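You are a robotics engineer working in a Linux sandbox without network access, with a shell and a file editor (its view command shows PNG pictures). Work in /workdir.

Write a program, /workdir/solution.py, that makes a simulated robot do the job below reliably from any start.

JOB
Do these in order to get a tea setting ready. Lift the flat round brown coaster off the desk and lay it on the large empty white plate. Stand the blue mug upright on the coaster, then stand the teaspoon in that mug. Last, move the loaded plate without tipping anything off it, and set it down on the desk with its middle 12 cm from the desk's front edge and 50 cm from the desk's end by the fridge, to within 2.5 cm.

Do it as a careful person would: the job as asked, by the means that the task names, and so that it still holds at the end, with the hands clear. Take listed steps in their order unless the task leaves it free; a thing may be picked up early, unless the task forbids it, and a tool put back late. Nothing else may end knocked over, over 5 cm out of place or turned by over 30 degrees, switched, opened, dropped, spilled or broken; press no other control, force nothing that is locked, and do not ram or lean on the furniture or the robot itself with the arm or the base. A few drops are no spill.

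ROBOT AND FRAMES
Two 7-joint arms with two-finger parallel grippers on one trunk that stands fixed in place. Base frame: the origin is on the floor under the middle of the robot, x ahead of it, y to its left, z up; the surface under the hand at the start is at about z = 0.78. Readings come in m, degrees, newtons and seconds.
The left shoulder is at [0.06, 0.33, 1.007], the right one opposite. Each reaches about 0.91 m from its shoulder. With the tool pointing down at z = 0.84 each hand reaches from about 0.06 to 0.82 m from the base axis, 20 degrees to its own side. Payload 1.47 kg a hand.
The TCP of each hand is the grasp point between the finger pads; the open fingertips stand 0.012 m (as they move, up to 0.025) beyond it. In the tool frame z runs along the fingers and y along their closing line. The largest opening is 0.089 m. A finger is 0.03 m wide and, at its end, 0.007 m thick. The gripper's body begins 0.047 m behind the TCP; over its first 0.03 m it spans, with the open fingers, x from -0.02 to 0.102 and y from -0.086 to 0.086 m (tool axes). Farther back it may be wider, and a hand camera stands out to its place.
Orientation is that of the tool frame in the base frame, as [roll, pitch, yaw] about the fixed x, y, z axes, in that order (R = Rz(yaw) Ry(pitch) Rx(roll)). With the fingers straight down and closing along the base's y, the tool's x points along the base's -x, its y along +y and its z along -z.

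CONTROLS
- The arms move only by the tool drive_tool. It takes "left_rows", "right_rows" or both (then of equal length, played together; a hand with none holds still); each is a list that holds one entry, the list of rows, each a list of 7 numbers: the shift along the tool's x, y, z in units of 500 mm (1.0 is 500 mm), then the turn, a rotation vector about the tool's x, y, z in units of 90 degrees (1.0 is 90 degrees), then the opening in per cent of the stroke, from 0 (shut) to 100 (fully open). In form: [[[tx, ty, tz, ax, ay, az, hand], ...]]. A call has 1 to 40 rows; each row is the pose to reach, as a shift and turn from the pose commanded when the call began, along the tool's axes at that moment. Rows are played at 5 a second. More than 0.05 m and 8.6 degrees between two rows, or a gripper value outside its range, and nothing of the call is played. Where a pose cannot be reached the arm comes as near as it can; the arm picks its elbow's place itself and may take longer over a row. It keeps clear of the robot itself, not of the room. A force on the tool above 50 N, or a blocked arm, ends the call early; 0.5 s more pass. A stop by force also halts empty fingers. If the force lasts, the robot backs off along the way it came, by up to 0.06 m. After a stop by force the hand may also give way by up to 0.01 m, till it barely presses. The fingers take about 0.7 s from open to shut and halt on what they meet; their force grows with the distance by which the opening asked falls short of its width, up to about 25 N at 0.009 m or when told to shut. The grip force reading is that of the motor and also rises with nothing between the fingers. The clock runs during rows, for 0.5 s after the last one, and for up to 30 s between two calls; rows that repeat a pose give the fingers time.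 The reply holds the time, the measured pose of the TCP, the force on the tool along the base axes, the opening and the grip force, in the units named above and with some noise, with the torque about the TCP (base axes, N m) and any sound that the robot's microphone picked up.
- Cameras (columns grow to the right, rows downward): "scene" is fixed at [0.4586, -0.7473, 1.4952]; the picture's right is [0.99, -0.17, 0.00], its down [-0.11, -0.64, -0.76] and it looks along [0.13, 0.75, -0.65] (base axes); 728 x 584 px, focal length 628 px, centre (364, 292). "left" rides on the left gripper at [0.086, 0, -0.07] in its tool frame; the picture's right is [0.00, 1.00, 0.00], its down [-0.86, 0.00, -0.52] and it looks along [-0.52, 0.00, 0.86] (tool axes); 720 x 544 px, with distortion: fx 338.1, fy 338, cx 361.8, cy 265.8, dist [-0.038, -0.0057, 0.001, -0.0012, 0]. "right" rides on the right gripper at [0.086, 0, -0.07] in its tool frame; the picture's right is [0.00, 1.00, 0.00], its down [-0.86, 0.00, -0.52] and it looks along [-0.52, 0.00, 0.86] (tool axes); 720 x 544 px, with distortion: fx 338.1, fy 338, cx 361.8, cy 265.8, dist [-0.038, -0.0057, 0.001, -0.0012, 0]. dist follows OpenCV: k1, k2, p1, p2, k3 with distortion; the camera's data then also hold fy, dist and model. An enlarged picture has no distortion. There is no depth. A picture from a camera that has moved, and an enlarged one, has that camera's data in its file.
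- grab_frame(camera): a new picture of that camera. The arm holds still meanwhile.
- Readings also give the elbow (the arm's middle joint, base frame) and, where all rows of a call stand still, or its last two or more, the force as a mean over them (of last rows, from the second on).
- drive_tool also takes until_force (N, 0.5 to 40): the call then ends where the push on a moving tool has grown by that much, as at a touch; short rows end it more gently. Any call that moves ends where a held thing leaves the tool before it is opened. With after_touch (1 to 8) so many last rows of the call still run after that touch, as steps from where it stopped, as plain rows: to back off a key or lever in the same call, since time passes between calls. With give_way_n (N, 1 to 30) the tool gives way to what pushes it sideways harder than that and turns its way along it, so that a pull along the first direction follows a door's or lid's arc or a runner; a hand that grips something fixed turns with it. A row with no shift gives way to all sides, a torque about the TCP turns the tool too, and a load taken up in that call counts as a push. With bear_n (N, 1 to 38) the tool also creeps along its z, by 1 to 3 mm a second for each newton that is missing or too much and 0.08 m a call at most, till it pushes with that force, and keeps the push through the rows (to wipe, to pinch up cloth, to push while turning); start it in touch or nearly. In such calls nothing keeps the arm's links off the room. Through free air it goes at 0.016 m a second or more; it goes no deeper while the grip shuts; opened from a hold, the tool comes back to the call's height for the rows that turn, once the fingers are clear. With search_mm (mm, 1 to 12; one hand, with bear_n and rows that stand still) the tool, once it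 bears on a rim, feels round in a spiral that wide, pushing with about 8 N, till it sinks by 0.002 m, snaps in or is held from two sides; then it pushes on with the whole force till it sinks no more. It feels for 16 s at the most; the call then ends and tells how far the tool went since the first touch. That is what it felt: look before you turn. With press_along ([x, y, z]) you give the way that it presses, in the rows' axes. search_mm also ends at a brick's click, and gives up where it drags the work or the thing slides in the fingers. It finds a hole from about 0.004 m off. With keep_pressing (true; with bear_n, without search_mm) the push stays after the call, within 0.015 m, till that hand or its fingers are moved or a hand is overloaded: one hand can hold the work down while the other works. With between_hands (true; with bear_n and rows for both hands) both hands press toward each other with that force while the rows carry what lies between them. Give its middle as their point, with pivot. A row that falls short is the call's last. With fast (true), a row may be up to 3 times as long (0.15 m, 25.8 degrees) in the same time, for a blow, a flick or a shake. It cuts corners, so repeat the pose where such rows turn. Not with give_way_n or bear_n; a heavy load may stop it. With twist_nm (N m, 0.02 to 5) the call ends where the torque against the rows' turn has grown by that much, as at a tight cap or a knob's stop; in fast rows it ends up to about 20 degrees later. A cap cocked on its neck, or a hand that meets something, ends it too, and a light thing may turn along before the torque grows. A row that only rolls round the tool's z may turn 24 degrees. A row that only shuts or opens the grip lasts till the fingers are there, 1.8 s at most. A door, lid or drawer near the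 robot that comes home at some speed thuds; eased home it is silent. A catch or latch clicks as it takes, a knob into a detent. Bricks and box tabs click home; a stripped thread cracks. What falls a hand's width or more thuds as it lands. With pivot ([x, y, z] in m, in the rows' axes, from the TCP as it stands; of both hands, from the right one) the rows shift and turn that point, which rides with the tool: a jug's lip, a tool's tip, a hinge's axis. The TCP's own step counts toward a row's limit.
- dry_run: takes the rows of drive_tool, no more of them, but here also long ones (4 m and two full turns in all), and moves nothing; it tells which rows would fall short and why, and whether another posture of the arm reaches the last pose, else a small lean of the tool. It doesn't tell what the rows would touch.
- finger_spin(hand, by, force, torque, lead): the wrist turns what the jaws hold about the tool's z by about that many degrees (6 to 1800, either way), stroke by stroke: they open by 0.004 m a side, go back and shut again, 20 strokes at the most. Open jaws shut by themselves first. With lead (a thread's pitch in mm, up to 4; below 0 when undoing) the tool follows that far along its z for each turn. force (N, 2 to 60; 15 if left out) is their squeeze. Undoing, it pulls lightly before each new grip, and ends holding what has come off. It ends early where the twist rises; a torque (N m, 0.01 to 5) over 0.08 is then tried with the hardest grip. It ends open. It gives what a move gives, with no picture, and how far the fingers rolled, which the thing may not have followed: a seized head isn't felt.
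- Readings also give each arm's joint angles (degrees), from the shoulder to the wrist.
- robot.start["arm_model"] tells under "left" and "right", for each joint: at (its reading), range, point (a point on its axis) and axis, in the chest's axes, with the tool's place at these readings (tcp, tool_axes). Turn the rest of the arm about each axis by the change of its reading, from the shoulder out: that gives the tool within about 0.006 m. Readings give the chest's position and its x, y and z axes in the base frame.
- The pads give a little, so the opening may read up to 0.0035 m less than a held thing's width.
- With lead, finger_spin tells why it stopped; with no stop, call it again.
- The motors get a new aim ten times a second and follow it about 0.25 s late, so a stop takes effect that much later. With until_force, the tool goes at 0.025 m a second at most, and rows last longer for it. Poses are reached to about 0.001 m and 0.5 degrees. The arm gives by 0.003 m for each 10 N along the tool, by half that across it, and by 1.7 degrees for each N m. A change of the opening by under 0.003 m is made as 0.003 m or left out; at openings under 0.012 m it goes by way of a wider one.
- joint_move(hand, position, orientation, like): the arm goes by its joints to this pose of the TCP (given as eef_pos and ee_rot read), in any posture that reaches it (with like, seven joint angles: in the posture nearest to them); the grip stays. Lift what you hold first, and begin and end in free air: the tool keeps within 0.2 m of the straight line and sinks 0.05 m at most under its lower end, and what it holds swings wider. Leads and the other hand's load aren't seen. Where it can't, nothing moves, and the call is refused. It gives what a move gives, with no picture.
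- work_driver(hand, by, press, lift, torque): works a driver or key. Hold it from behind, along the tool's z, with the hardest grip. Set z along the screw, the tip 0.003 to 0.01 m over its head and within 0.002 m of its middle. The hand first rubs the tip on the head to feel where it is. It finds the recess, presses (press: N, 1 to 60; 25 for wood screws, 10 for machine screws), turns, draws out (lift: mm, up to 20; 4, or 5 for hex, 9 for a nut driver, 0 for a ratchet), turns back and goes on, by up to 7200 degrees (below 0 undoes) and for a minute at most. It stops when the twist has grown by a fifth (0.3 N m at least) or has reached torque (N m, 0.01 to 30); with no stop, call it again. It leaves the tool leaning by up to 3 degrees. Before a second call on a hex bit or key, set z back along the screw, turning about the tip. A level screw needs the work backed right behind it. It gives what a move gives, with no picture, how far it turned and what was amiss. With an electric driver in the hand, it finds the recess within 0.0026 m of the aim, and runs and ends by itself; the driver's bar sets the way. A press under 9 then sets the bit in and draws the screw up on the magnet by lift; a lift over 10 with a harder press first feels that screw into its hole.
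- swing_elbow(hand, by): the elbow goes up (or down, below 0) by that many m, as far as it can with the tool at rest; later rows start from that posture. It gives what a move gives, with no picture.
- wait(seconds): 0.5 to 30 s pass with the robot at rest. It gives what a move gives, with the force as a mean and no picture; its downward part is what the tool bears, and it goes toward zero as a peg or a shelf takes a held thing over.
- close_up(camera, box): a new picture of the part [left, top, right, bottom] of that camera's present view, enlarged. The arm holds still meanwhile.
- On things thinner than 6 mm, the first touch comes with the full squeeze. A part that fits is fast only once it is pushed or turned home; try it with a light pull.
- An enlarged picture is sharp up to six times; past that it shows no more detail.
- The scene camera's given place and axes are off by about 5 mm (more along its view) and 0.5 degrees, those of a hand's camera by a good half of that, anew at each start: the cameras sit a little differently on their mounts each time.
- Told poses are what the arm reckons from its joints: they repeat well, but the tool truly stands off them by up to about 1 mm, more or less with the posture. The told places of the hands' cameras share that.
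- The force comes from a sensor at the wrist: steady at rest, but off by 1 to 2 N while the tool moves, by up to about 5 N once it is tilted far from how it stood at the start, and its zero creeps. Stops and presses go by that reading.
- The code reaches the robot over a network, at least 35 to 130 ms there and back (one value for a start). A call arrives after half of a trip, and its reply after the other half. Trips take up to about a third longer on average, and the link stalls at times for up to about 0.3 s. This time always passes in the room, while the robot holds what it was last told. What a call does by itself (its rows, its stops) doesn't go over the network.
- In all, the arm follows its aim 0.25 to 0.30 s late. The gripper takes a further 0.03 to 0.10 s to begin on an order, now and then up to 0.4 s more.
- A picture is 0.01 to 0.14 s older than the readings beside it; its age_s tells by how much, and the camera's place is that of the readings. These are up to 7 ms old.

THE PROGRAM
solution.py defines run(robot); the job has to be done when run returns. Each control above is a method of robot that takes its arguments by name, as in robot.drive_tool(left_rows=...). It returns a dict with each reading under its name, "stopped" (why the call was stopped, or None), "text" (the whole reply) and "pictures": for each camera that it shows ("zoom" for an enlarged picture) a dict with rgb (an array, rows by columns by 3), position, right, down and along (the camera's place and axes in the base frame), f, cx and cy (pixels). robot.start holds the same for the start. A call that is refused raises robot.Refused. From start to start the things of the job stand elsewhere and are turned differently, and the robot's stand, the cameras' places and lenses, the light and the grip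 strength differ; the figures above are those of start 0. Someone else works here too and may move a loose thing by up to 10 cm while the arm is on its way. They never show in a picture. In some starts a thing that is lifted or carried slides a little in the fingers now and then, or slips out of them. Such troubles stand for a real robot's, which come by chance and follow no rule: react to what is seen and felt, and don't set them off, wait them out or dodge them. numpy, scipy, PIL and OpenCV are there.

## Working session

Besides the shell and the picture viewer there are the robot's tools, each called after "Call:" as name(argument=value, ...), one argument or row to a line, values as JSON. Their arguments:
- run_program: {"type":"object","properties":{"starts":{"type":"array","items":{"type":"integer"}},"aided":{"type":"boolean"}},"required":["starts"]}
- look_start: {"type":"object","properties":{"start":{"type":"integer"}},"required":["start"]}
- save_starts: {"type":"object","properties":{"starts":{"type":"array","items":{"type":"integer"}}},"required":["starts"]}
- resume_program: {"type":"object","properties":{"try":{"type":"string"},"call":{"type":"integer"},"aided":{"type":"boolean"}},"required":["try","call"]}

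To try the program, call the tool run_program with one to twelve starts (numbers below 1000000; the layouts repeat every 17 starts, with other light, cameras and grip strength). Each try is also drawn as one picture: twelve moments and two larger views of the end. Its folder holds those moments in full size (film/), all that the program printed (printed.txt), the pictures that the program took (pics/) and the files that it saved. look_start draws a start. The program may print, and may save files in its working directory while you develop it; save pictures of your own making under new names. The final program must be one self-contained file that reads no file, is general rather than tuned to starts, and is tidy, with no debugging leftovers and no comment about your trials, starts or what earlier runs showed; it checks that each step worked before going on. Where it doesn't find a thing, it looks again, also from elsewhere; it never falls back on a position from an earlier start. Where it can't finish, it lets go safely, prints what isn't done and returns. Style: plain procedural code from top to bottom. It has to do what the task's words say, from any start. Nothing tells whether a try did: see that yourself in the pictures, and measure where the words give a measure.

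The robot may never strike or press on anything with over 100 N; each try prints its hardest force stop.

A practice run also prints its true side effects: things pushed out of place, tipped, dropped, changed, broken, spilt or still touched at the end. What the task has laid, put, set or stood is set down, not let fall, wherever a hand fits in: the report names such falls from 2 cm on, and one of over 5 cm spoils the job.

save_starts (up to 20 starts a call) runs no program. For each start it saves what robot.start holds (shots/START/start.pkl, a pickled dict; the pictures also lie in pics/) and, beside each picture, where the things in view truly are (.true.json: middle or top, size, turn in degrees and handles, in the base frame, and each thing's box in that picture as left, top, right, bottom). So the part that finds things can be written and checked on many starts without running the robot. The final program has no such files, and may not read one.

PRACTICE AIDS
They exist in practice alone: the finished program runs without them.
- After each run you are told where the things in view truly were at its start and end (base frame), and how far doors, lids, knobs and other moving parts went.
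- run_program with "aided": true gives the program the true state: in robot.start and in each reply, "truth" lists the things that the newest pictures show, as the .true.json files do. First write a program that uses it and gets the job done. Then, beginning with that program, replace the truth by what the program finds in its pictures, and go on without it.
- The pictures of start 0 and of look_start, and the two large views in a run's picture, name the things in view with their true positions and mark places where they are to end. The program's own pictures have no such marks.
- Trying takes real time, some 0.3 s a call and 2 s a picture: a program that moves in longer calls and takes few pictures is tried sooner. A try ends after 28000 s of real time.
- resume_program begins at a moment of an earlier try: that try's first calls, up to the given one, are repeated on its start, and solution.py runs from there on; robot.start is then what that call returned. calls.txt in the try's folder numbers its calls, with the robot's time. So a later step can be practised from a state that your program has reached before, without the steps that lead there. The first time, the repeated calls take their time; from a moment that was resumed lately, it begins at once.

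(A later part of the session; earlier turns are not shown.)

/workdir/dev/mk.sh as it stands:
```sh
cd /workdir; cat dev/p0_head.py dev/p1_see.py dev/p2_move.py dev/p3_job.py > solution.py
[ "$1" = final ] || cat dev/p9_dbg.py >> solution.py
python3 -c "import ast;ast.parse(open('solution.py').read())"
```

```bash
cd /workdir && sh dev/mk.sh final && wc -l solution.py && awk 'length>120' solution.py | wc -l && grep -c DEBUG solution.py; python3 -m pyflakes solution.py 2>&1 | head; cat solution.py | sed -n 1,500p
```

```text
1381 solution.py
0
0
python3.13: No module named pyflakes
"""Tea setting: coaster onto the plate, mug onto the coaster, teaspoon into the mug, plate to its place.

The coaster is wider than the jaws, so it is carried between the lower pads of both hands. The mug is
pinched by its wall, the teaspoon by the end of its handle, and the loaded plate by its rim with both hands.
Lengths are in metres, angles in degrees, and places in the base frame unless said otherwise.
"""
import cv2
import numpy as np
from scipy.optimize import least_squares
from scipy.spatial.transform import Rotation

HANDS = ("left", "right")
UP = np.array([0.0, 0.0, 1.0])

FROM_FRONT, FROM_END = 0.12, 0.50
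DESK_HEIGHT, DESK_DEPTH, EDGE_ROUNDING = 0.78, 0.68, 0.003
WORK_AREA = (0.28, 1.06, -0.72, 0.66)
COASTER_R, COASTER_H = 0.050, 0.006
PLATE_R, PLATE_H, PLATE_FLOOR = 0.099, 0.020, 0.006
MUG_R, MUG_H, WALL_R, HANDLE_R = 0.039, 0.095, 0.0375, 0.077
MUG_BASE = PLATE_FLOOR + COASTER_H
SPOON_L = 0.140

CLEAR, HOVER, CARRY = 0.25, 0.125, 0.035
ATTEMPTS = 8
STROKE = 0.0888
FINGER_W = 0.030

# What is known during one run: the robot, its last readings, and where things were last seen.
S = {}


class GiveUp(Exception):
    """A step could not be done."""


# ---------------------------------------------------------------- geometry

def unit(v):
    return np.asarray(v, float) / np.linalg.norm(v)


def heading(yaw):
    return np.array([np.cos(np.radians(yaw)), np.sin(np.radians(yaw)), 0.0])


def bearing(v):
    return float(np.degrees(np.arctan2(v[1], v[0])))


def wrap(angle):
    return (angle + 180.0) % 360.0 - 180.0


def turn(axis, angle):
    return cv2.Rodrigues(np.asarray(axis, float) * np.radians(angle))[0]


def at(place, height):
    """The point that high above the desk."""
    return np.array([place[0], place[1], S["desk"] + height])


def apart(a, b):
    return float(np.hypot(a[0] - b[0], a[1] - b[1]))


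def tilted(yaw, tilt):
    """Tool axes with the fingers swung from straight down toward yaw, the camera ahead and on top."""
    return turn(UP, yaw) @ turn([0, 1, 0], -tilt) @ np.diag([1.0, -1.0, -1.0])


def tip_length(opening):
    """How far the fingertips stand beyond the TCP; they swing on links as they shut."""
    return np.sqrt(0.055 ** 2 - (opening / 2 - 0.0089) ** 2) - 0.030


# ---------------------------------------------------------------- readings and the arm's model

def pose(hand):
    r = S["readings"]
    return (np.array(r[hand + "_eef_pos"], float),
            Rotation.from_euler("xyz", r[hand + "_ee_rot"], degrees=True).as_matrix())


def reading(hand, name):
    return np.array(S["readings"][hand + "_" + name], float)


def load_arms(start):
    axes, chest = np.array(start["chest axes"]).T, np.array(start["chest position"])
    S["arm"] = {}
    for hand in HANDS:
        m = start["arm_model"][hand]
        u, _, v = np.linalg.svd(axes @ np.array(m["tool_axes"]).T)
        S["arm"][hand] = {"at": np.array(m["at"]), "range": np.array(m["range"]),
                          "axis": [unit(axes @ a) for a in m["axis"]],
                          "point": [axes @ p + chest for p in m["point"]],
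                          "tcp": axes @ m["tcp"] + chest, "tool": u @ v}


def forward(hand, joints):
    """The tool's place and axes, and each joint's axis and point, at these joint angles."""
    arm = S["arm"][hand]
    rot, offset, axes, points = np.eye(3), np.zeros(3), [], []
    for axis, point, change in zip(arm["axis"], arm["point"], joints - arm["at"]):
        axes.append(rot @ axis)
        points.append(rot @ point + offset)
        step = turn(axis, change)
        offset = offset + rot @ (point - step @ point)
        rot = rot @ step
    return rot @ arm["tcp"] + offset, rot @ arm["tool"], np.array(axes), np.array(points)


def shoulder(hand):
    return S["arm"][hand]["point"][0]


def side_of(hand):
    return 1 if hand == "left" else -1


def other(hand):
    return HANDS[hand == "left"]


def posture(hand, p, R):
    """Joint angles that reach a pose with the elbow up and the wrist as little wound as can be."""
    arm, outward = S["arm"][hand], bearing(p - shoulder(hand))
    roll = np.clip(wrap(bearing(R[:, 1]) + 90 - outward), -160, 160)
    rest = np.array([-side_of(hand) * outward, 5, 0, 110, 0, 60, side_of(hand) * roll])

    def misfit(joints):
        tcp, tool = forward(hand, joints)[:2]
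        return np.r_[100 * (tcp - p), 20 * (tool - R).ravel(), (joints - rest) * (0, 0, 0.01, 0, 0.002, 0, 0)]

    return least_squares(misfit, rest, bounds=(arm["range"] + (12, -12)).T, max_nfev=40).x


def spare_reach(hand, p, R):
    """How much farther the arm could stretch its wrist with the tool at this pose."""
    d = p - 0.2468 * R[:, 2] - shoulder(hand)
    ahead = d @ R[:, 2]
    return 0.6488 - np.hypot(ahead, np.linalg.norm(d - ahead * R[:, 2]) - 0.076)


# ---------------------------------------------------------------- pictures

def project(pic, points):
    """Pixels of points; those behind the camera land far outside the picture."""
    d = np.asarray(points, float) - pic["position"]
    depth = np.maximum(d @ pic["along"], 1e-3)
    x, y = d @ pic["right"] / depth, d @ pic["down"] / depth
    if pic.get("dist") is not None:
        k1, k2, p1, p2, k3 = pic["dist"]
        r2 = np.minimum(x * x + y * y, 2.5)
        k = 1 + k1 * r2 + k2 * r2 ** 2 + k3 * r2 ** 3
        a, b = np.clip(x, -2, 2), np.clip(y, -2, 2)
        x, y = x * k + 2 * p1 * a * b + p2 * (r2 + 2 * a * a), y * k + p1 * (r2 + 2 * b * b) + 2 * p2 * a * b
    pixels = np.stack([pic["cx"] + pic["f"] * x, pic["cy"] + pic.get("fy", pic["f"]) * y], -1)
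    return np.clip(pixels, -9000, 9000)


def hand_parts(opening):
    """Corners of the convex parts of a hand, in the tool frame: fingers, links, body, camera."""
    half, tip = opening / 2, tip_length(opening)
    parts = []
    for s in (1, -1):
        finger = [(half - 0.001, tip + 0.001), (half + 0.008, tip + 0.001), (half - 0.001, tip - 0.04),
                  (half + 0.014, tip - 0.04)]
        links = [(half, tip - 0.036), (half + 0.016, tip - 0.03), (half + 0.043, tip - 0.058),
                 (half + 0.04, -0.06), (half / 2, -0.055)]
        for outline in (finger, links):
            parts.append([(x, s * y, z) for x in (-0.0165, 0.0165) for y, z in outline])
    parts.append([(x, y, z) for x in (-0.022, 0.022) for y in (-0.06, 0.06) for z in (-0.046, -0.06)])
    parts.append([(x, y, z) for x in (-0.06, 0.04) for y in (-0.05, 0.05) for z in (-0.07, -0.17)])
    parts.append([(x, y, z) for x in (0.03, 0.108) for y in (-0.022, 0.022) for z in (-0.05, -0.11)])
    return [np.array(p) for p in parts]


def unhidden(pic, camera):
    """Mask of the pixels that the robot itself does not cover."""
    mask = np.ones(pic["rgb"].shape[:2], np.uint8)
    cube = np.array([(x, y, z) for x in (-1, 1) for y in (-1, 1) for z in (-1, 1)])
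    for hand in HANDS:
        p, R = pose(hand)
        parts = [p + part @ R.T for part in hand_parts(float(reading(hand, "opening")))]
        if hand == camera:
            parts = parts[:5]
        else:
            chain = [*forward(hand, reading(hand, "joint angles"))[3][[0, 3, 4, 6]], p - 0.18 * R[:, 2]]
            parts += [np.vstack([a + 0.055 * cube, b + 0.055 * cube]) for a, b in zip(chain, chain[1:])]
        for part in parts:
            part = part[(part - pic["position"]) @ pic["along"] > 0.01]
            if len(part) > 2:
                cv2.fillConvexPoly(mask, cv2.convexHull(project(pic, part).astype(np.int32)), 0)
    return cv2.erode(mask, np.ones((9, 9), np.uint8), borderType=cv2.BORDER_CONSTANT, borderValue=0)


def grid(area, step, height, pad=0.0):
    x, y = np.meshgrid(np.arange(area[0] - pad, area[1] + pad, step),
                       np.arange(area[2] - pad, area[3] + pad, step), indexing="ij")
    return np.stack([x, y, np.full_like(x, S["desk"] + height)], -1)


def sample(pic, points):
    """Colours at an array (rows, columns, 3) of points, and which of them are in plain view."""
    pixels = project(pic, points).astype(np.float32)
    return (cv2.remap(pic["colour"], pixels, None, cv2.INTER_LINEAR, borderMode=cv2.BORDER_REPLICATE),
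            cv2.remap(pic["free"], pixels, None, cv2.INTER_NEAREST).astype(np.float32))


def develop(pic, camera):
    """Add log brightness, redness and blueness, each taken against the desk as that camera shows it."""
    pic = {k: np.asarray(v) if isinstance(v, list) else v for k, v in pic.items()}
    r, g, b = cv2.split(np.log(cv2.GaussianBlur(pic["rgb"].astype(np.float32), (0, 0), 0.8) + 2))
    pic["colour"] = cv2.merge([(r + g + b) / 3, r - g, b - g])
    pic["free"] = unhidden(pic, camera)
    if camera not in S["desk colour"]:
        colour, seen = sample(pic, grid((0.42, 0.9, -0.4, 0.45), 0.005, 0))
        if seen.mean() > 0.1:
            S["desk colour"][camera] = np.median(colour[seen > 0], axis=0)
    pic["colour"] -= S["desk colour"].get(camera, np.median(pic["colour"], axis=(0, 1)))
    return pic


def ramp(x, low, high):
    return np.clip((x - low) / (high - low), 0, 1).astype(np.float32)


def spread(image, kernel):
    return cv2.filter2D(image, -1, kernel.astype(np.float32), borderType=cv2.BORDER_CONSTANT)


def offsets(reach, step):
    n = int(reach / step) + 1
    return np.mgrid[-n:n + 1, -n:n + 1] * step


def ring_mean(value, seen, inner, outer, step):
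    """Mean of value over the visible part of a ring about each cell, and the visible share of that ring."""
    r = np.hypot(*offsets(outer, step))
    kernel = (r >= inner) & (r <= outer)
    kernel = kernel / kernel.sum()
    share = spread(seen, kernel)
    return spread(value * seen, kernel) / np.maximum(share, 0.15), share


def circle_votes(colour, seen, radius, step, contrast):
    """For each cell, how much of the visible circle about it runs along an edge."""
    smooth = cv2.GaussianBlur(colour * np.float32([1, 1.5, 1.5]), (0, 0), 0.9)
    gx, gy = cv2.Sobel(smooth, -1, 0, 1) / 8, cv2.Sobel(smooth, -1, 1, 0) / 8
    size = np.sqrt((gx * gx + gy * gy).sum(-1)) + 1e-6
    scale = seen * size / (size + contrast) / size ** 2
    x, y = offsets(radius + 3 * step, step)
    kernel = np.exp(-((np.hypot(x, y) - radius) / (1.2 * step)) ** 2)
    kernel /= kernel.sum()
    twice = 2 * np.arctan2(y, x)
    votes = (spread((gx * gx - gy * gy).sum(-1) * scale, kernel * np.cos(twice))
             + spread(2 * (gx * gy).sum(-1) * scale, kernel * np.sin(twice)))
    return votes / np.maximum(spread(seen, kernel), 0.3)


def on_desk(points, margin):
    """Which points lie over the desk, at least margin inside its front edge, its end and the wall."""
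    d = points - S["corner"]
    depth = d @ S["inward"]
    return (depth > margin) & (depth < DESK_DEPTH - margin) & (d @ S["along"] > margin)


def within(points, area):
    x, y = points[..., 0], points[..., 1]
    return (x >= area[0]) & (x <= area[1]) & (y >= area[2]) & (y <= area[3]) & on_desk(points, 0.0)


def peak(points, score):
    best = np.unravel_index(np.argmax(score), score.shape)
    return {"at": points[best], "score": float(score[best])}


# ---------------------------------------------------------------- finding things
# Each finder searches an area of one picture and gives the best match with a score of up to 1.

def find_coaster(pic, area, step, base=0.0):
    points = grid(area, step, base + COASTER_H / 2, COASTER_R + 0.02)
    colour, seen = sample(pic, points)
    cork = ramp(colour[..., 1], 0.07, 0.17) * ramp(-colour[..., 2], 0.08, 0.2)
    inside, share = ring_mean(cork, seen, 0, COASTER_R - 0.003, step)
    outside, _ = ring_mean(cork, seen, COASTER_R + 0.005, COASTER_R + 0.015, step)
    edge = circle_votes(cv2.merge([cork] * 3), seen, COASTER_R, step, 0.15)
    score = (inside - outside) * ramp(share, 0.2, 0.4) * (0.5 + edge.clip(0, 0.7) / 1.4)
    return peak(points, score * within(points, area))


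def find_plate(pic, area, step, base=0.0):
    points = grid(area, step, base + PLATE_H - 0.001, PLATE_R + 0.03)
    colour, seen = sample(pic, points)
    tint = cv2.GaussianBlur(colour[..., 2], (0, 0), 0.002 / step)
    plain = ramp(-np.abs(colour[..., 1]), -0.16, -0.08) * ramp(-np.abs(tint - 0.07), -0.25, -0.15)
    inside, share = ring_mean(tint, seen * plain, PLATE_R - 0.025, PLATE_R - 0.004, step)
    outside, _ = ring_mean(tint, seen * plain, PLATE_R + 0.004, PLATE_R + 0.025, step)
    score = (ramp(inside - outside, 0.0, 0.05) * ramp(share, 0.1, 0.3)
             * circle_votes(colour, seen, PLATE_R, step, 0.008))
    return peak(points, score * within(points, area))


def blueness(colour):
    return colour[..., 2] - colour[..., 1]


def find_mouth(pic, area, step, base=0.0, walled=False):
    """The round white mouth of the upright mug; walled also asks for the blue wall below it."""
    points = grid(area, step, base + MUG_H, MUG_R + 0.01)
    colour, seen = sample(pic, points)
    tinted, _ = ring_mean(ramp(blueness(colour), 0.3, 0.55), seen, 0, MUG_R - 0.008, step)
    rim = circle_votes(colour, seen, MUG_R - 0.0015, step, 0.02) * (1 - tinted) * within(points, area)
    if not walled:
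        return peak(points, rim)
    cells = np.argsort(-rim, axis=None)[:4000]
    tops = points.reshape(-1, 3)[cells]
    facing = np.arctan2(*(pic["position"] - tops).T[[1, 0]])[:, None] + np.radians(np.arange(-50, 51, 20))
    ring = MUG_R * np.stack([np.cos(facing), np.sin(facing), 0 * facing], -1)
    colour, seen = sample(pic, np.hstack([tops[:, None] + ring - UP * down for down in (0.015, 0.04, 0.06, 0.08)]))
    blue = (ramp(blueness(colour), 0.6, 1.0) * seen).sum(1) / np.maximum(seen.sum(1), 6)
    return peak(tops, rim.ravel()[cells] * blue)


def find_mug(pic, area, step, base=0.0):
    """The upright mug. Close to where it is known to be its mouth is enough, as the wall hardly shows from above."""
    return find_mouth(pic, area, step, base, walled=area[1] - area[0] > 0.15)


def find_wall(pic, area, step, base=0.0):
    """The upright mug from the side, by the two edges of its blue wall."""
    tops = grid(area, step, base + MUG_H).reshape(-1, 3)
    x, y, _ = (tops - pic["position"]).T
    score = within(tops, area)
    for side in (1, -1):
        edge = np.arctan2(y, x) + side * np.arccos(-WALL_R / np.maximum(np.hypot(x, y), WALL_R))
        outward = np.stack([np.cos(edge), np.sin(edge), 0 * edge], -1)
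        strips = [np.stack([tops + (WALL_R + way * margin) * outward - UP * down
                            for margin in (0.0007, 0.002, 0.005) for down in np.arange(0.01, 0.08, 0.008)], 1)
                  for way in (-1, 1)]
        inside, outside = (ramp(blueness(sample(pic, strip)[0]), 0.3, 0.9).mean(1) for strip in strips)
        score = score * np.sqrt((inside - outside).clip(0))
    return peak(tops, score)


def handle_votes(pic, top):
    """For each of 72 bearings, the evidence that the mug's handle points that way."""
    arc = np.radians(np.arange(-60, 61, 15))
    out, down = MUG_R + 0.032 * np.cos(arc), 0.042 - 0.027 * np.sin(arc)
    points = top + np.array([np.outer(out, heading(a)) - np.outer(down, UP) for a in range(0, 360, 5)])
    colour, seen = sample(pic, points)
    body = [top + (MUG_R + 0.004) * heading(a) - UP * z for a in range(0, 360, 20) for z in (-0.002, MUG_H)]
    outline = cv2.convexHull(project(pic, body).astype(np.float32))
    clear = [[cv2.pointPolygonTest(outline, (float(u), float(v)), False) < 0 for u, v in row]
             for row in project(pic, points)]
    return ((ramp(blueness(colour), 0.25, 0.6) - 0.4) * seen * clear).mean(1)


def streak_in_mug(pic, top):
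    """The strength of the edges that run outward in the mouth seen from above; an empty mug shows only rings."""
    x, y = offsets(MUG_R, 0.001)
    light = cv2.GaussianBlur(sample(pic, top + np.stack([x, y, 0 * x], -1))[0][..., 0], (0, 0), 1.0)
    (gx, gy), r = np.gradient(light), np.hypot(x, y) + 1e-9
    return float(np.percentile((np.abs(gx * y - gy * x) / r)[r < 0.027], 97))


def spoon_shape(x, y, grow=0.0):
    """Bowl and handle of the teaspoon, with its middle at the origin and the bowl toward +x."""
    bowl = ((x - 0.047) / (0.023 + grow)) ** 2 + (y / (0.0145 + grow)) ** 2 < 1
    handle = (x > -SPOON_L / 2 - grow) & (x < 0.026) & (np.abs(y) < 0.003 - 0.02 * x + grow)
    return bowl, handle & ~bowl


def glints(light, step):
    """How much each cell stands out by a glint or a dark streak, and the brightness round about it."""
    levels = np.clip(light * 60 + 160, 0, 255).astype(np.uint8)
    ground = (cv2.medianBlur(levels, int(0.025 / step) * 2 + 1) - np.float32(160)) / 60
    streaks = cv2.morphologyEx(levels, cv2.MORPH_GRADIENT, np.ones((3, 3), np.uint8)) / 60
    return np.maximum(ramp(np.abs(light - ground), 0.07, 0.25), ramp(streaks, 0.12, 0.35)), ground


def find_spoon(pic, area, step, base=0.0, yaws=range(0, 360, 6), before=None):
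    """The lying teaspoon: a spoon-shaped patch of glints and dark streaks, other than the plate's rim and shadow.

    On or against the plate it is told by what has changed since the picture before, taken from the same place.
    """
    points = grid(area, step, base + 0.007, SPOON_L / 2 + 0.03)
    colour, seen = sample(pic, points)
    seen *= on_desk(points, 0.006)
    if before is None:
        seen *= np.abs(np.linalg.norm((points - S["last"]["plate"])[..., :2], axis=-1) - PLATE_R - 0.006) > 0.011
        odd, ground = glints(colour[..., 0], step)
        foreign = np.maximum.reduce([odd, ramp(np.abs(blueness(colour)), 0.25, 0.45), ramp(-ground, 0.83, 1.17)])
        odd, foreign = odd * seen, foreign * seen + 0.25 * (1 - seen)
    else:
        earlier, seen_earlier = sample(before, points)
        seen *= seen_earlier * (1 - cv2.dilate(glints(earlier[..., 0], step)[0], np.ones((3, 3))))
        foreign = glints((colour - earlier)[..., 0], step)[0] * seen
        odd = foreign + 0.3 * (1 - seen)
    x, y = offsets(SPOON_L / 2 + 0.03, step)
    wanted, hits = within(points, area), []
    for yaw in yaws:
        c, s, _ = heading(yaw)
        u, v = c * x + s * y, c * y - s * x
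        bowl, handle = spoon_shape(u, v)
        border = np.any(spoon_shape(u, v, 0.02), 0) & ~np.any(spoon_shape(u, v, 0.005), 0)
        ends = (np.abs(v) < 0.006) & (np.abs(np.abs(u) - SPOON_L / 2 - 0.017) < 0.011)
        score = (np.sqrt((spread(odd, bowl / bowl.sum()) * spread(odd, handle / handle.sum())).clip(0))
                 - spread(foreign, border / border.sum() + 0.4 * ends / ends.sum()))
        hits.append(dict(peak(points, score * wanted), yaw=float(yaw)))
    return max(hits, key=lambda hit: hit["score"])


def find_edge(pic, start, outward, length, span):
    """The straight edge of the desk that is met going from start toward the bearing outward.

    The edge is followed over span to either side. It gives a point on it, its outward bearing and a score.
    """
    step, best = 0.002, {"score": -1.0}
    out, side = np.meshgrid(np.arange(0, length, step), np.arange(-span, span, 2 * step), indexing="ij")
    for yaw in outward + np.arange(-15, 15.1, 0.5):
        points = at(start, 0) + out[..., None] * heading(yaw) + side[..., None] * heading(yaw + 90)
        colour, seen = sample(pic, points)
        colour = cv2.blur(colour, (3, 1))
        inner, outer = colour[:-3], colour[3:]
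        desk = ramp(-np.abs(inner[..., 1:]).sum(-1), -0.25, -0.12) * ramp(inner[..., 0], -1.0, -0.6)
        change = np.maximum(inner[..., 0] - outer[..., 0], 1.5 * np.abs(inner - outer)[..., 1:].sum(-1))
        both = seen[:-3] * seen[3:]
        count = np.maximum(both.sum(1), 0.4 * both.shape[1])
        score = (desk * change / (change + 0.15) * both).sum(1) / count
        row = int(np.argmax(score))
        if score[row] > best["score"]:
            best = {"at": at(start, 0) + heading(yaw) * (row + 1.5) * step, "yaw": yaw, "score": float(score[row])}
    return best


def map_clutter(pics):
    """Heights, cell by cell, of what all pictures agree on: blue things, dark flat things and dark red bottles."""
    def agreed(test, height):
        points = grid(WORK_AREA, 0.01, height)
        colour, seen = map(np.array, zip(*(sample(pic, points) for pic in pics)))
        return (test(colour) | (seen == 0)).all(0) & (seen.sum(0) >= 2) & on_desk(points, 0.02)

    def widened(mask, cells):
        solid = cv2.erode(mask.astype(np.uint8), np.ones((2, 2), np.uint8))
        return cv2.dilate(solid, cv2.getStructuringElement(cv2.MORPH_ELLIPSE, (2 * cells + 1,) * 2))

    layers = [agreed(lambda c: blueness(c) > 0.25, h) * (h + 0.005) for h in np.arange(0.005, 0.06, 0.01)]
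    dark = agreed(lambda c: (c[..., 0] < -0.45) & (c[..., 1] < 0.05), 0.003)
    plum = np.any([agreed(lambda c: (c[..., 0] < -0.35) & (c[..., 1] > 0.045 - c[..., 2].clip(None, 0)), h)
                   for h in (0.005, 0.02, 0.035, 0.06)], 0)
    return np.max([*layers, 0.012 * widened(dark, 1), 0.22 * widened(plum, 2)], 0)


# ---------------------------------------------------------------- moving

def call(control, **arguments):
    reply = getattr(S["robot"], control)(**arguments)
    if "left_eef_pos" in reply:
        S["readings"] = reply
    return reply


def gap(a, b):
    """Distance and angle between two poses."""
    return np.linalg.norm(a[0] - b[0]), np.degrees(Rotation.from_matrix(a[1].T @ b[1]).magnitude())


def blend(a, b, s):
    rotation = Rotation.from_matrix(a[1].T @ b[1]).as_rotvec()
    return a[0] + s * (b[0] - a[0]), a[1] @ Rotation.from_rotvec(s * rotation).as_matrix()


def play(steps, openings, **options):
    """Play up to 40 steps {hand: pose} as one call and keep track of the commanded poses.

    Gives the reason why the hands did not arrive, or None.
    """
    rows = {}
    for hand in steps[0]:
        p0, R0 = S["aim"][hand]
        rows[hand + "_rows"] = [[
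            [*(R0.T @ (step[hand][0] - p0) / 0.5).tolist(),
             *(Rotation.from_matrix(R0.T @ step[hand][1]).as_rotvec(degrees=True) / 90).tolist(),
             float(np.clip(100 * opening[hand] / STROKE, 0, 100))] for step, opening in zip(steps, openings)]]
    try:
        trouble = stopped = call("drive_tool", **rows, **options)["stopped"]
    except S["robot"].Refused:
        return "refused"
    for hand in steps[0]:
        now, aim = pose(hand), steps[-1][hand]
        if stopped:
            line = [S["aim"][hand]] + [step[hand] for step in steps]
            line = [blend(a, b, s) for a, b in zip(line, line[1:]) for s in np.linspace(0, 1, 11)]
            aim = min(line, key=lambda q: np.dot(gap(q, now), (1, 0.0005)))
        off, angle = gap(aim, now)
        if off > 0.007 or angle > 3:
```

```bash
cd /workdir && sed -n 500,950p solution.py
```

```text
        if off > 0.007 or angle > 3:
            aim, trouble = now, trouble or "fell short"
        S["aim"][hand], S["opening"][hand] = aim, openings[-1][hand]
    return trouble


def glide(path, speed=0.2, spin=35.0, opening=None, rest=0, **options):
    """Follow path(s) -> {hand: pose} from s = 0 to 1, easing in and out; the grip may change on the way."""
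    probe = [path(s) for s in np.linspace(0, 1, 6)]
    seconds = max(np.max(np.sum([gap(a[hand], b[hand]) for a, b in zip(probe, probe[1:])], 0) / (speed, spin))
                  for hand in probe[0])
    count = int(np.ceil(max(1.0, 5 * 1.3 * seconds)))
    ramp_up = np.minimum(1, np.minimum(np.arange(count) + 1, count - np.arange(count)) / (1 + 0.2 * count))
    steps = [path(s) for s in [*(np.cumsum(ramp_up) / ramp_up.sum()), *[1.0] * rest]]
    openings = [{hand: S["opening"][hand] if opening is None else opening for hand in probe[0]}] * len(steps)
    for first in range(0, len(steps), 40):
        trouble = play(steps[first:first + 40], openings[first:first + 40], **options)
        if trouble:
            return trouble
    return None


def move(goals, **options):
    """Go straight to {hand: pose}."""
    start = dict(S["aim"])
    return glide(lambda s: {hand: blend(start[hand], goal, s) for hand, goal in goals.items()}, **options)


def shifted(poses, by):
    return {hand: (p + by, R) for hand, (p, R) in poses.items()}


def shift(hands, by, **options):
    return move(shifted({hand: S["aim"][hand] for hand in hands}, np.asarray(by, float)), **options)


def grip(hands, opening):
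    return shift(hands, np.zeros(3), opening=opening, rest=2)


def creep(goals, force=5.0, **options):
    """Go slowly to {hand: pose}; a touch on the way ends it."""
    return move(goals, speed=0.025, until_force=force, **options)


def feel_down(hands, distance, force=3.0):
    """Go down slowly until something is touched, and tell whether it was."""
    return bool(shift(hands, -UP * distance, speed=0.018, until_force=force))


def holds(hand):
    """Whether the shut fingers have something between them."""
    return S["opening"][hand] == 0 and reading(hand, "opening") > 0.0015


def within_reach(hand, p, R):
    """The pose drawn back toward the shoulder as far as a stretched arm needs."""
    return p + heading(bearing(shoulder(hand) - p)) * max(0, 0.02 - spare_reach(hand, p, R)), R


def high_above(hand, p, R):
    """The pose above this one that is clear of everything on the desk."""
    return within_reach(hand, at(p, max(CLEAR, p[2] - S["desk"])), R)


def rise(hands):
    for _ in range(3):
        low = [hand for hand in hands if S["aim"][hand][0][2] < S["desk"] + CLEAR - 0.015]
        if not low:
            return
        move({hand: high_above(hand, *S["aim"][hand]) for hand in low}, speed=0.15)
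    raise GiveUp("a hand does not come free")


def swing(hand, p, R):
    """Go to a pose high over the desk by the joints, or by rows where the joints find no way."""
    try:
        stopped = call("joint_move", hand=hand, position=p.tolist(), like=posture(hand, p, R).tolist(),
                       orientation=Rotation.from_matrix(R).as_euler("xyz", degrees=True).tolist())["stopped"]
    except S["robot"].Refused:
        return move({hand: (p, R)})
    S["aim"][hand] = pose(hand) if stopped else (p, R)
    return stopped


def travel(goals, opening):
    """Bring the empty hands from above to {hand: pose} at HOVER or higher, or as near as they reach.

    Gives the trouble, or None.
    """
    rise(goals)
    order = list(goals)
    if len(order) == 2 and goals["right"][0][1] < S["aim"]["right"][0][1]:
        order.reverse()
    for hand in order:
        swing(hand, *high_above(hand, *goals[hand]))
    return move({hand: within_reach(hand, *goals[hand]) for hand in goals}, speed=0.15, opening=opening, rest=1)


# ---------------------------------------------------------------- looking

# Places from which a parked hand's camera sees the desk: ahead, to its own side, tilt, and lean toward the middle.
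LOOKOUTS = ((0.42, 0.38, 40, 18), (0.55, 0.25, 45, 0), (0.42, 0.36, 22, 0), (0.58, 0.40, 20, 10))

# For each thing its finder, and the score that is needed in a wide search and in a narrow one.
FINDERS = {"coaster": (find_coaster, 0.5, 0.4), "plate": (find_plate, 0.4, 0.3), "mug": (find_mug, 0.3, 0.52),
           "mug's wall": (find_wall, 0.4, 0.4), "teaspoon": (find_spoon, 0.63, 0.58),
           "fallen teaspoon": (find_spoon, 0.57, 0.57)}


def park(hands, lookout=LOOKOUTS[0]):
    ahead, aside, tilt, lean = lookout
    goals = {hand: (at((ahead, aside * side_of(hand)), 0.34), turn(heading(0), -side_of(hand) * lean) @ tilted(0, tilt))
             for hand in hands}
    goals = {hand: goal for hand, goal in goals.items() if np.dot(gap(goal, S["aim"][hand]), (1, 0.002)) > 0.01}
    if goals:
        travel(goals, STROKE)


def look(*cameras):
    return [develop(call("grab_frame", camera=camera)["pictures"][camera], camera) for camera in cameras]


def survey(lookout=LOOKOUTS[0]):
    park(HANDS, lookout)
    S["views"] = look("left", "right", "scene")
    S["clutter"] = map_clutter(S["views"])


def spot(name, pics, near=None, reach=0.05, **options):
    """Where the pictures show that thing, within reach of near or anywhere on the desk; None if nowhere."""
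    finder, in_passing, up_close = FINDERS[name]
    area = WORK_AREA if near is None else (near[0] - reach, near[0] + reach, near[1] - reach, near[1] + reach)
    step, needed = (0.0025, in_passing) if area[1] - area[0] > 0.15 else (0.0012, up_close)
    hits = [dict(finder(pic, area, step, **options), camera=pic["position"]) for pic in pics]
    hits = [hit for hit in hits if hit["score"] > needed]
    if not hits:
        return None
    hits = max(([hit for hit in hits if apart(hit["at"], one["at"]) < 0.04] for one in hits),
               key=lambda agreeing: sum(hit["score"] ** 2 for hit in agreeing))
    weights = [hit["score"] ** 2 / (0.05 + np.linalg.norm(hit["camera"] - hit["at"]) ** 2) ** 2 for hit in hits]
    return dict(hits[np.argmax(weights)], at=np.average([hit["at"] for hit in hits], 0, weights))


def search(name, **options):
    """Find a thing in the last survey, else from the other lookouts; round about its last place, if it has one."""
    for lookout in (None, *LOOKOUTS[1:]):
        if lookout:
            survey(lookout)
        found = spot(name, S["views"], S["last"].get(name), 0.15 if name == "plate" else 0.35, **options)
        if found:
            found = spot(name, S["views"], found["at"], 0.04, **options) or found
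            S["last"][name] = found["at"]
            return found
    raise GiveUp("the " + name + " is not to be seen")


def nearer_hand(place):
    return min(HANDS, key=lambda hand: apart(place, shoulder(hand)))


def look_down(place):
    """A picture from straight above that place, made of two, with the fingers open and shut, to hide little."""
    hand = nearer_hand(place)
    yaw = bearing(place - shoulder(hand))
    travel({hand: (at(place, CLEAR) - 0.038 * heading(yaw), tilted(yaw, 31))}, STROKE)
    pic, = look(hand)
    grip([hand], 0)
    shut, = look(hand)
    colour = np.where(pic["free"][..., None], pic["colour"], shut["colour"])
    return [dict(pic, colour=colour, free=pic["free"] | shut["free"])]


def drift(name, hand, before, **options):
    """How far a thing has moved since the parked hand's camera saw it at before; None if it is not seen."""
    now = before and spot(name, look(hand), before["at"], 0.12 if name == "plate" else 0.05, **options)
    return now["at"] - before["at"] if now else None


def measure_desk():
    """Find the desk's front edge and its end by the fridge, and from them the plate's goal."""
    for lookout in ((0.42, 0.36, 25, 0), (0.48, 0.45, 15, 0), (0.54, 0.30, 30, -10)):
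        park(["left"], lookout)
        pic, = look("left")
        front = find_edge(pic, (0.6, 0.2), 180, 0.4, 0.3)
        end = find_edge(pic, front["at"] - 0.27 * heading(front["yaw"]), front["yaw"] - 90, 0.7, 0.17)
        if min(front["score"], end["score"]) > 0.3 and abs(wrap(front["yaw"] - end["yaw"] - 90)) < 4:
            break
    else:
        raise GiveUp("the desk's edges are not to be seen")
    S["inward"], S["along"] = -heading(front["yaw"]), heading(front["yaw"] + 90)
    S["corner"] = front["at"] + S["along"] * ((end["at"] - front["at"]) @ S["along"]) - EDGE_ROUNDING * S["inward"]
    S["goal"] = S["corner"] + FROM_FRONT * S["inward"] + FROM_END * S["along"]


# ---------------------------------------------------------------- choosing how to take hold

# Strain and crowding beyond this call for moving a thing to a better place first.
TOO_AWKWARD = 3.0


def strain(poses):
    """Cost of poses: 0 with the arms half bent, 1 at full stretch or folded up, and steeply more beyond."""
    cost = 0.0
    for hand, (p, R) in poses.items():
        spare = spare_reach(hand, p, R)
        cost += max(0, 1 - spare / 0.05) ** 2 + 400 * max(0, 0.005 - spare) + max(0, spare - 0.38) / 0.08
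    return cost


def skin(poses, opening):
    """Points all over the hands and wrists, a little outside them."""
    half, tip = opening / 2, tip_length(opening)
    rings = [(tip, 0.015, half + 0.007), (-0.01, 0.016, half + 0.016), (-0.04, 0.016, half + 0.04),
             (-0.07, 0.03, 0.055), (-0.1, 0.05, 0.05), (-0.13, 0.045, 0.045), (-0.17, 0.045, 0.045),
             (-0.21, 0.05, 0.05), (-0.25, 0.05, 0.05)]
    points = [((x + 0.01) * np.cos(a), (y + 0.01) * np.sin(a), z)
              for z, x, y in rings for a in np.radians(np.arange(0, 360, 30))]
    points += [(x, y, z) for x in (0.07, 0.115) for y in (-0.028, 0.028) for z in (-0.04, -0.075, -0.11)]
    return np.vstack([p + np.array(points) @ R.T for p, R in poses.values()])


def crowding(points, posts=()):
    """How many points lie in the clutter or in a post (place, radius, height)."""
    height = points[:, 2] - S["desk"]
    cells = np.rint((points[:, :2] - WORK_AREA[::2]) / 0.01).astype(int).clip(0, np.array(S["clutter"].shape) - 1)
    inside = np.maximum(height, 0) < S["clutter"][tuple(cells.T)]
    for place, radius, top in posts:
        inside |= (np.hypot(*(points - place).T[:2]) < radius) & (height < top)
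    return int(inside.sum())


def handle_bearing(top, pics):
    """Which way the handle of the mug with its mouth at top points."""
    base = top[2] - S["desk"] - MUG_H
    mouths = [spot("mug", [pic], top, 0.025, base=base) for pic in pics]
    return 5.0 * np.argmax(sum(handle_votes(pic, mouth["at"]) for pic, mouth in zip(pics, mouths) if mouth))


def mug_posts(top):
    height = top[2] - S["desk"] + 0.005
    return [(top, MUG_R + 0.005, height), (top + 0.058 * heading(handle_bearing(top, S["views"])), 0.022, height)]


# ---------------------------------------------------------------- drawing a thing along under a fingertip

def slide(name, place, lead, way, posts):
    """Press the shut fingertips on the thing at place, lead away from its middle, and draw it along by way."""
    hand, tip = nearer_hand(place), np.array([-FINGER_W / 2, 0, tip_length(0)])

    def cost(R):
        poses = [{hand: (at(there + lead, 0.006) - R @ tip, R)} for there in (place, place + way)]
        return sum(strain(p) + crowding(skin(p, 0), posts) for p in poses)

    R = min((tilted(bearing(place - shoulder(hand)) + off, tilt)
             for tilt in (15, 30, 45, 55) for off in (0, -30, 30, -60, 60)), key=cost)
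    park([other(hand)])
    if travel({hand: (at(place + lead, HOVER) - R @ tip, R)}, STROKE):
        return
    seen = {"at": place} if name == "teaspoon" else spot(name, look(hand), place)
    speed, force = (0.015, 4) if name == "teaspoon" else (0.03, 6)
    grip([hand], 0)
    if seen and not creep({hand: (at(seen["at"] + lead, 0.035) - R @ tip, R)}) and feel_down([hand], 0.042):
        shift([hand], way + 0.006 * unit(way), speed=speed, bear_n=force, press_along=(-R[2]).tolist())
        S["last"][name] = place + way


# ---------------------------------------------------------------- both hands round a flat thing

def new_hold(name, place, radius, lean, opening, **more):
    """Both hands leaning away from place, the ends of their lower pads at radius from it and height over the desk.

    Their cameras face yaw; splay moves both round toward the robot, pitch tips the far side up, and left and
    right are what each hand felt the desk's height to be off by.
    """
    return {"name": name, "place": at(place, 0), "height": 0.0, "radius": radius, "lean": lean, "opening": opening,
            "yaw": 0.0, "splay": 0.0, "pitch": 0.0, "left": 0.0, "right": 0.0, **more}


def pair(hold, **changes):
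    h = {**hold, **changes}
    poses, tip = {}, turn(heading(h["yaw"] + 90), -h["pitch"])
    for hand in HANDS:
        side = side_of(hand)
        facing = h["yaw"] + side * h["splay"]
        R = turn(heading(facing), -side * h["lean"]) @ tilted(facing, 0)
        p = h["radius"] * heading(facing + side * 90) - R @ (0, -side * h["opening"] / 2, tip_length(h["opening"]))
        poses[hand] = (at(h["place"], h["height"] + h[hand]) + tip @ p, tip @ R)
    return poses


def best_hold(choices, cost):
    """The cheapest hold that leaves the arms' rolling joints room to either side."""
    ranked = sorted(choices, key=cost)
    for hold in ranked[:20]:
        if all(np.abs(posture(hand, p, R)[[2, 4, 6]]).max() < 130 for hand, (p, R) in pair(hold).items()):
            return hold
    return ranked[0]


def steer(hold, changes, **options):
    """Change a hold smoothly, and note in it how far that went. Gives the trouble, or None."""
    def between(s):
        return {key: hold[key] + s * (value - hold[key]) for key, value in changes.items()}

    trouble = glide(lambda s: pair(hold, **between(s)), **options)
    hold.update(min(map(between, np.linspace(1, 0, 101 if trouble else 1)),
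                    key=lambda part: gap(pair(hold, **part)["left"], S["aim"]["left"])[0]))
    return trouble


def locate(hold):
    """Where both hands see what they reach round. From low down they only see that the plate's mug has stayed put."""
    pics = look(*HANDS)
    if hold["name"] == "plate" and hold["height"] < HOVER:
        mug = hold["place"] + hold["load"]
        seen = spot("mug's wall", pics, mug, base=MUG_BASE)
        return hold["place"] if seen and apart(seen["at"], mug) < 0.02 else None
    seen = spot(hold["name"], pics, hold["place"])
    return seen and seen["at"]


def settle_pair(hold):
    """Bring both open hands down beside a thing until each feels the desk; False if the thing is not there."""
    hold["height"] = HOVER
    if travel(pair(hold), hold["opening"]):
        return False
    for height, tolerance in ((0.045, 0.02), (0.016, 0.014)):
        place = locate(hold)
        if place is None or apart(place, hold["place"]) > tolerance:
            return False
        hold.update(place=at(place, 0), height=height)
        if creep(pair(hold), 6):
            return False
    for hand in HANDS:
        if not feel_down([hand], 0.022):
            return False
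        hold[hand] = S["aim"][hand][0][2] - pair(hold, height=0.0)[hand][0][2]
    hold["height"] = 0.0
    place = locate(hold)
    return abs(hold["left"] - hold["right"]) < 0.003 and place is not None and apart(place, hold["place"]) < 0.008


def squeeze(hold):
    """The force with which the hands press toward each other, but for the sensors' zero."""
    return float((reading("left", "ft_force") - reading("right", "ft_force")) @ heading(hold["yaw"] + 90)) / 2


def weight(hands):
    return -sum(reading(hand, "ft_force")[2] for hand in hands)


# ---------------------------------------------------------------- the coaster

COASTER_LEAN, COASTER_OPENING, COASTER_SQUEEZE = 28.0, 0.025, 6.0


def awkwardness(hold, posts):
    poses = pair(hold)
    return strain(poses) + crowding(skin(poses, hold["opening"]), posts)


def choose_coaster_hold(place, support, posts, wish=0.0):
    """The hold with which both hands best reach round a coaster there; over the plate they may pitch to reach."""
    height, pitches = (0.015, range(0, 21, 4)) if support == "plate" else (0.0, [0])
    choices = (new_hold("coaster", place, COASTER_R + 0.016, COASTER_LEAN, COASTER_OPENING,
                        height=height, yaw=yaw, pitch=pitch) for yaw in range(-60, 61, 5) for pitch in pitches)
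    return best_hold(choices, lambda h: awkwardness(h, posts) + h["pitch"] / 12 + abs(h["yaw"] - wish) / 100)


def choose_way_to_room(place, radius, support, posts):
    """A short and free way to a place where both hands have room for the coaster."""
    outline = np.array([(radius + 0.005) * heading(a) for a in range(0, 360, 15)])

    def cost(way):
        swept = np.vstack([at(place + s * way, 0.004) + outline for s in (0.25, 0.5, 0.75, 1)])
        return (awkwardness(choose_coaster_hold(place + way, support, posts), posts) + crowding(swept, posts)
                + np.sum(~on_desk(swept, 0.01)) + 10 * np.linalg.norm(way))

    return min((far * heading(a) for far in (0.05, 0.1) for a in range(0, 360, 30)), key=cost)


def squeeze_coaster(hold):
    """Bring the lowered hands together until they press on the coaster, and tell whether they do."""
    hold["slack"], radius = squeeze(hold), COASTER_R - 0.004
    for _ in range(3):
        steer(hold, {"radius": radius}, speed=0.02, rest=2)
        missing = COASTER_SQUEEZE - (squeeze(hold) - hold["slack"])
        if missing < 1.5:
            return True
        radius -= min(0.003, missing / 1300)
    return False


def lower_coaster(hold):
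    steer(hold, {"height": -0.002}, speed=0.018, until_force=3)


def carry_coaster(hold, plate, posts):
    """Lift the squeezed coaster and lower it onto the middle of the plate, and tell whether it rests there."""
    for _ in range(5):
        if hold["height"] < CARRY and steer(hold, {"height": CARRY}, speed=0.04, rest=2):
            return False
        end = choose_coaster_hold(plate, "plate", posts, hold["yaw"])
        way = [pair(hold, place=hold["place"] + s * (plate - hold["place"]),
                    yaw=hold["yaw"] + s * (end["yaw"] - hold["yaw"])) for s in np.linspace(0.1, 0.9, 9)]
        over = {key: end[key] for key in ("place", "yaw", "pitch")}
        low = {"height": CARRY + COASTER_R * np.sin(np.radians(end["pitch"])) / 2}
        blocked = any(crowding(skin(poses, COASTER_OPENING), posts) for poses in way)
        for changes in [{"height": HOVER}, over, low] if blocked else [{**over, **low}]:
            if squeeze(hold) - hold["slack"] < 1.5 or steer(hold, changes, speed=0.1, spin=20, rest=2):
                return False
        seen = spot("plate", look(*HANDS), plate, 0.12)
        if seen is None or apart(seen["at"], plate) < 0.004:
            lower_coaster(hold)
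            seen = spot("plate", look(*HANDS), plate, 0.12)
            if seen is None or apart(seen["at"], plate) < 0.012:
                return True
        plate = S["last"]["plate"] = seen["at"]
    return False


def lay_coaster():
    tried = []
    for attempt in range(ATTEMPTS):
        plate, coaster = search("plate")["at"], search("coaster")["at"]
        if apart(coaster, plate) < 0.013 + 0.002 * attempt:
            return
        mug = mug_posts(search("mug")["at"])
        around = mug + [(plate, PLATE_R, PLATE_H)]
        hold = choose_coaster_hold(coaster, "desk", around)
        misses = sum(apart(coaster, place) < 0.015 for place in tried)
        tried.append(coaster)
        if apart(coaster, plate) < PLATE_R:
            slide("coaster", coaster, 0, at(plate, 0) - at(coaster, 0), mug)
        elif awkwardness(hold, around) + misses > TOO_AWKWARD:
            slide("coaster", coaster, 0, choose_way_to_room(coaster, COASTER_R, "desk", around), around)
        elif awkwardness(choose_coaster_hold(plate, "plate", mug), mug) > TOO_AWKWARD:
            way = choose_way_to_room(plate, PLATE_R, "plate", mug + [(coaster, 0.07, 0.006)])
            slide("plate", plate, 0.06 * unit(way), way, mug)
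        elif settle_pair(hold):
            if squeeze_coaster(hold) and not carry_coaster(hold, plate, mug):
                lower_coaster(hold)
            steer(hold, {"radius": hold["radius"] + 0.012, "height": hold["height"] + 0.003}, speed=0.02)
            S["last"]["coaster"] = hold["place"]
        survey()
    raise GiveUp("the coaster would not go onto the plate")


# ---------------------------------------------------------------- the mug
```

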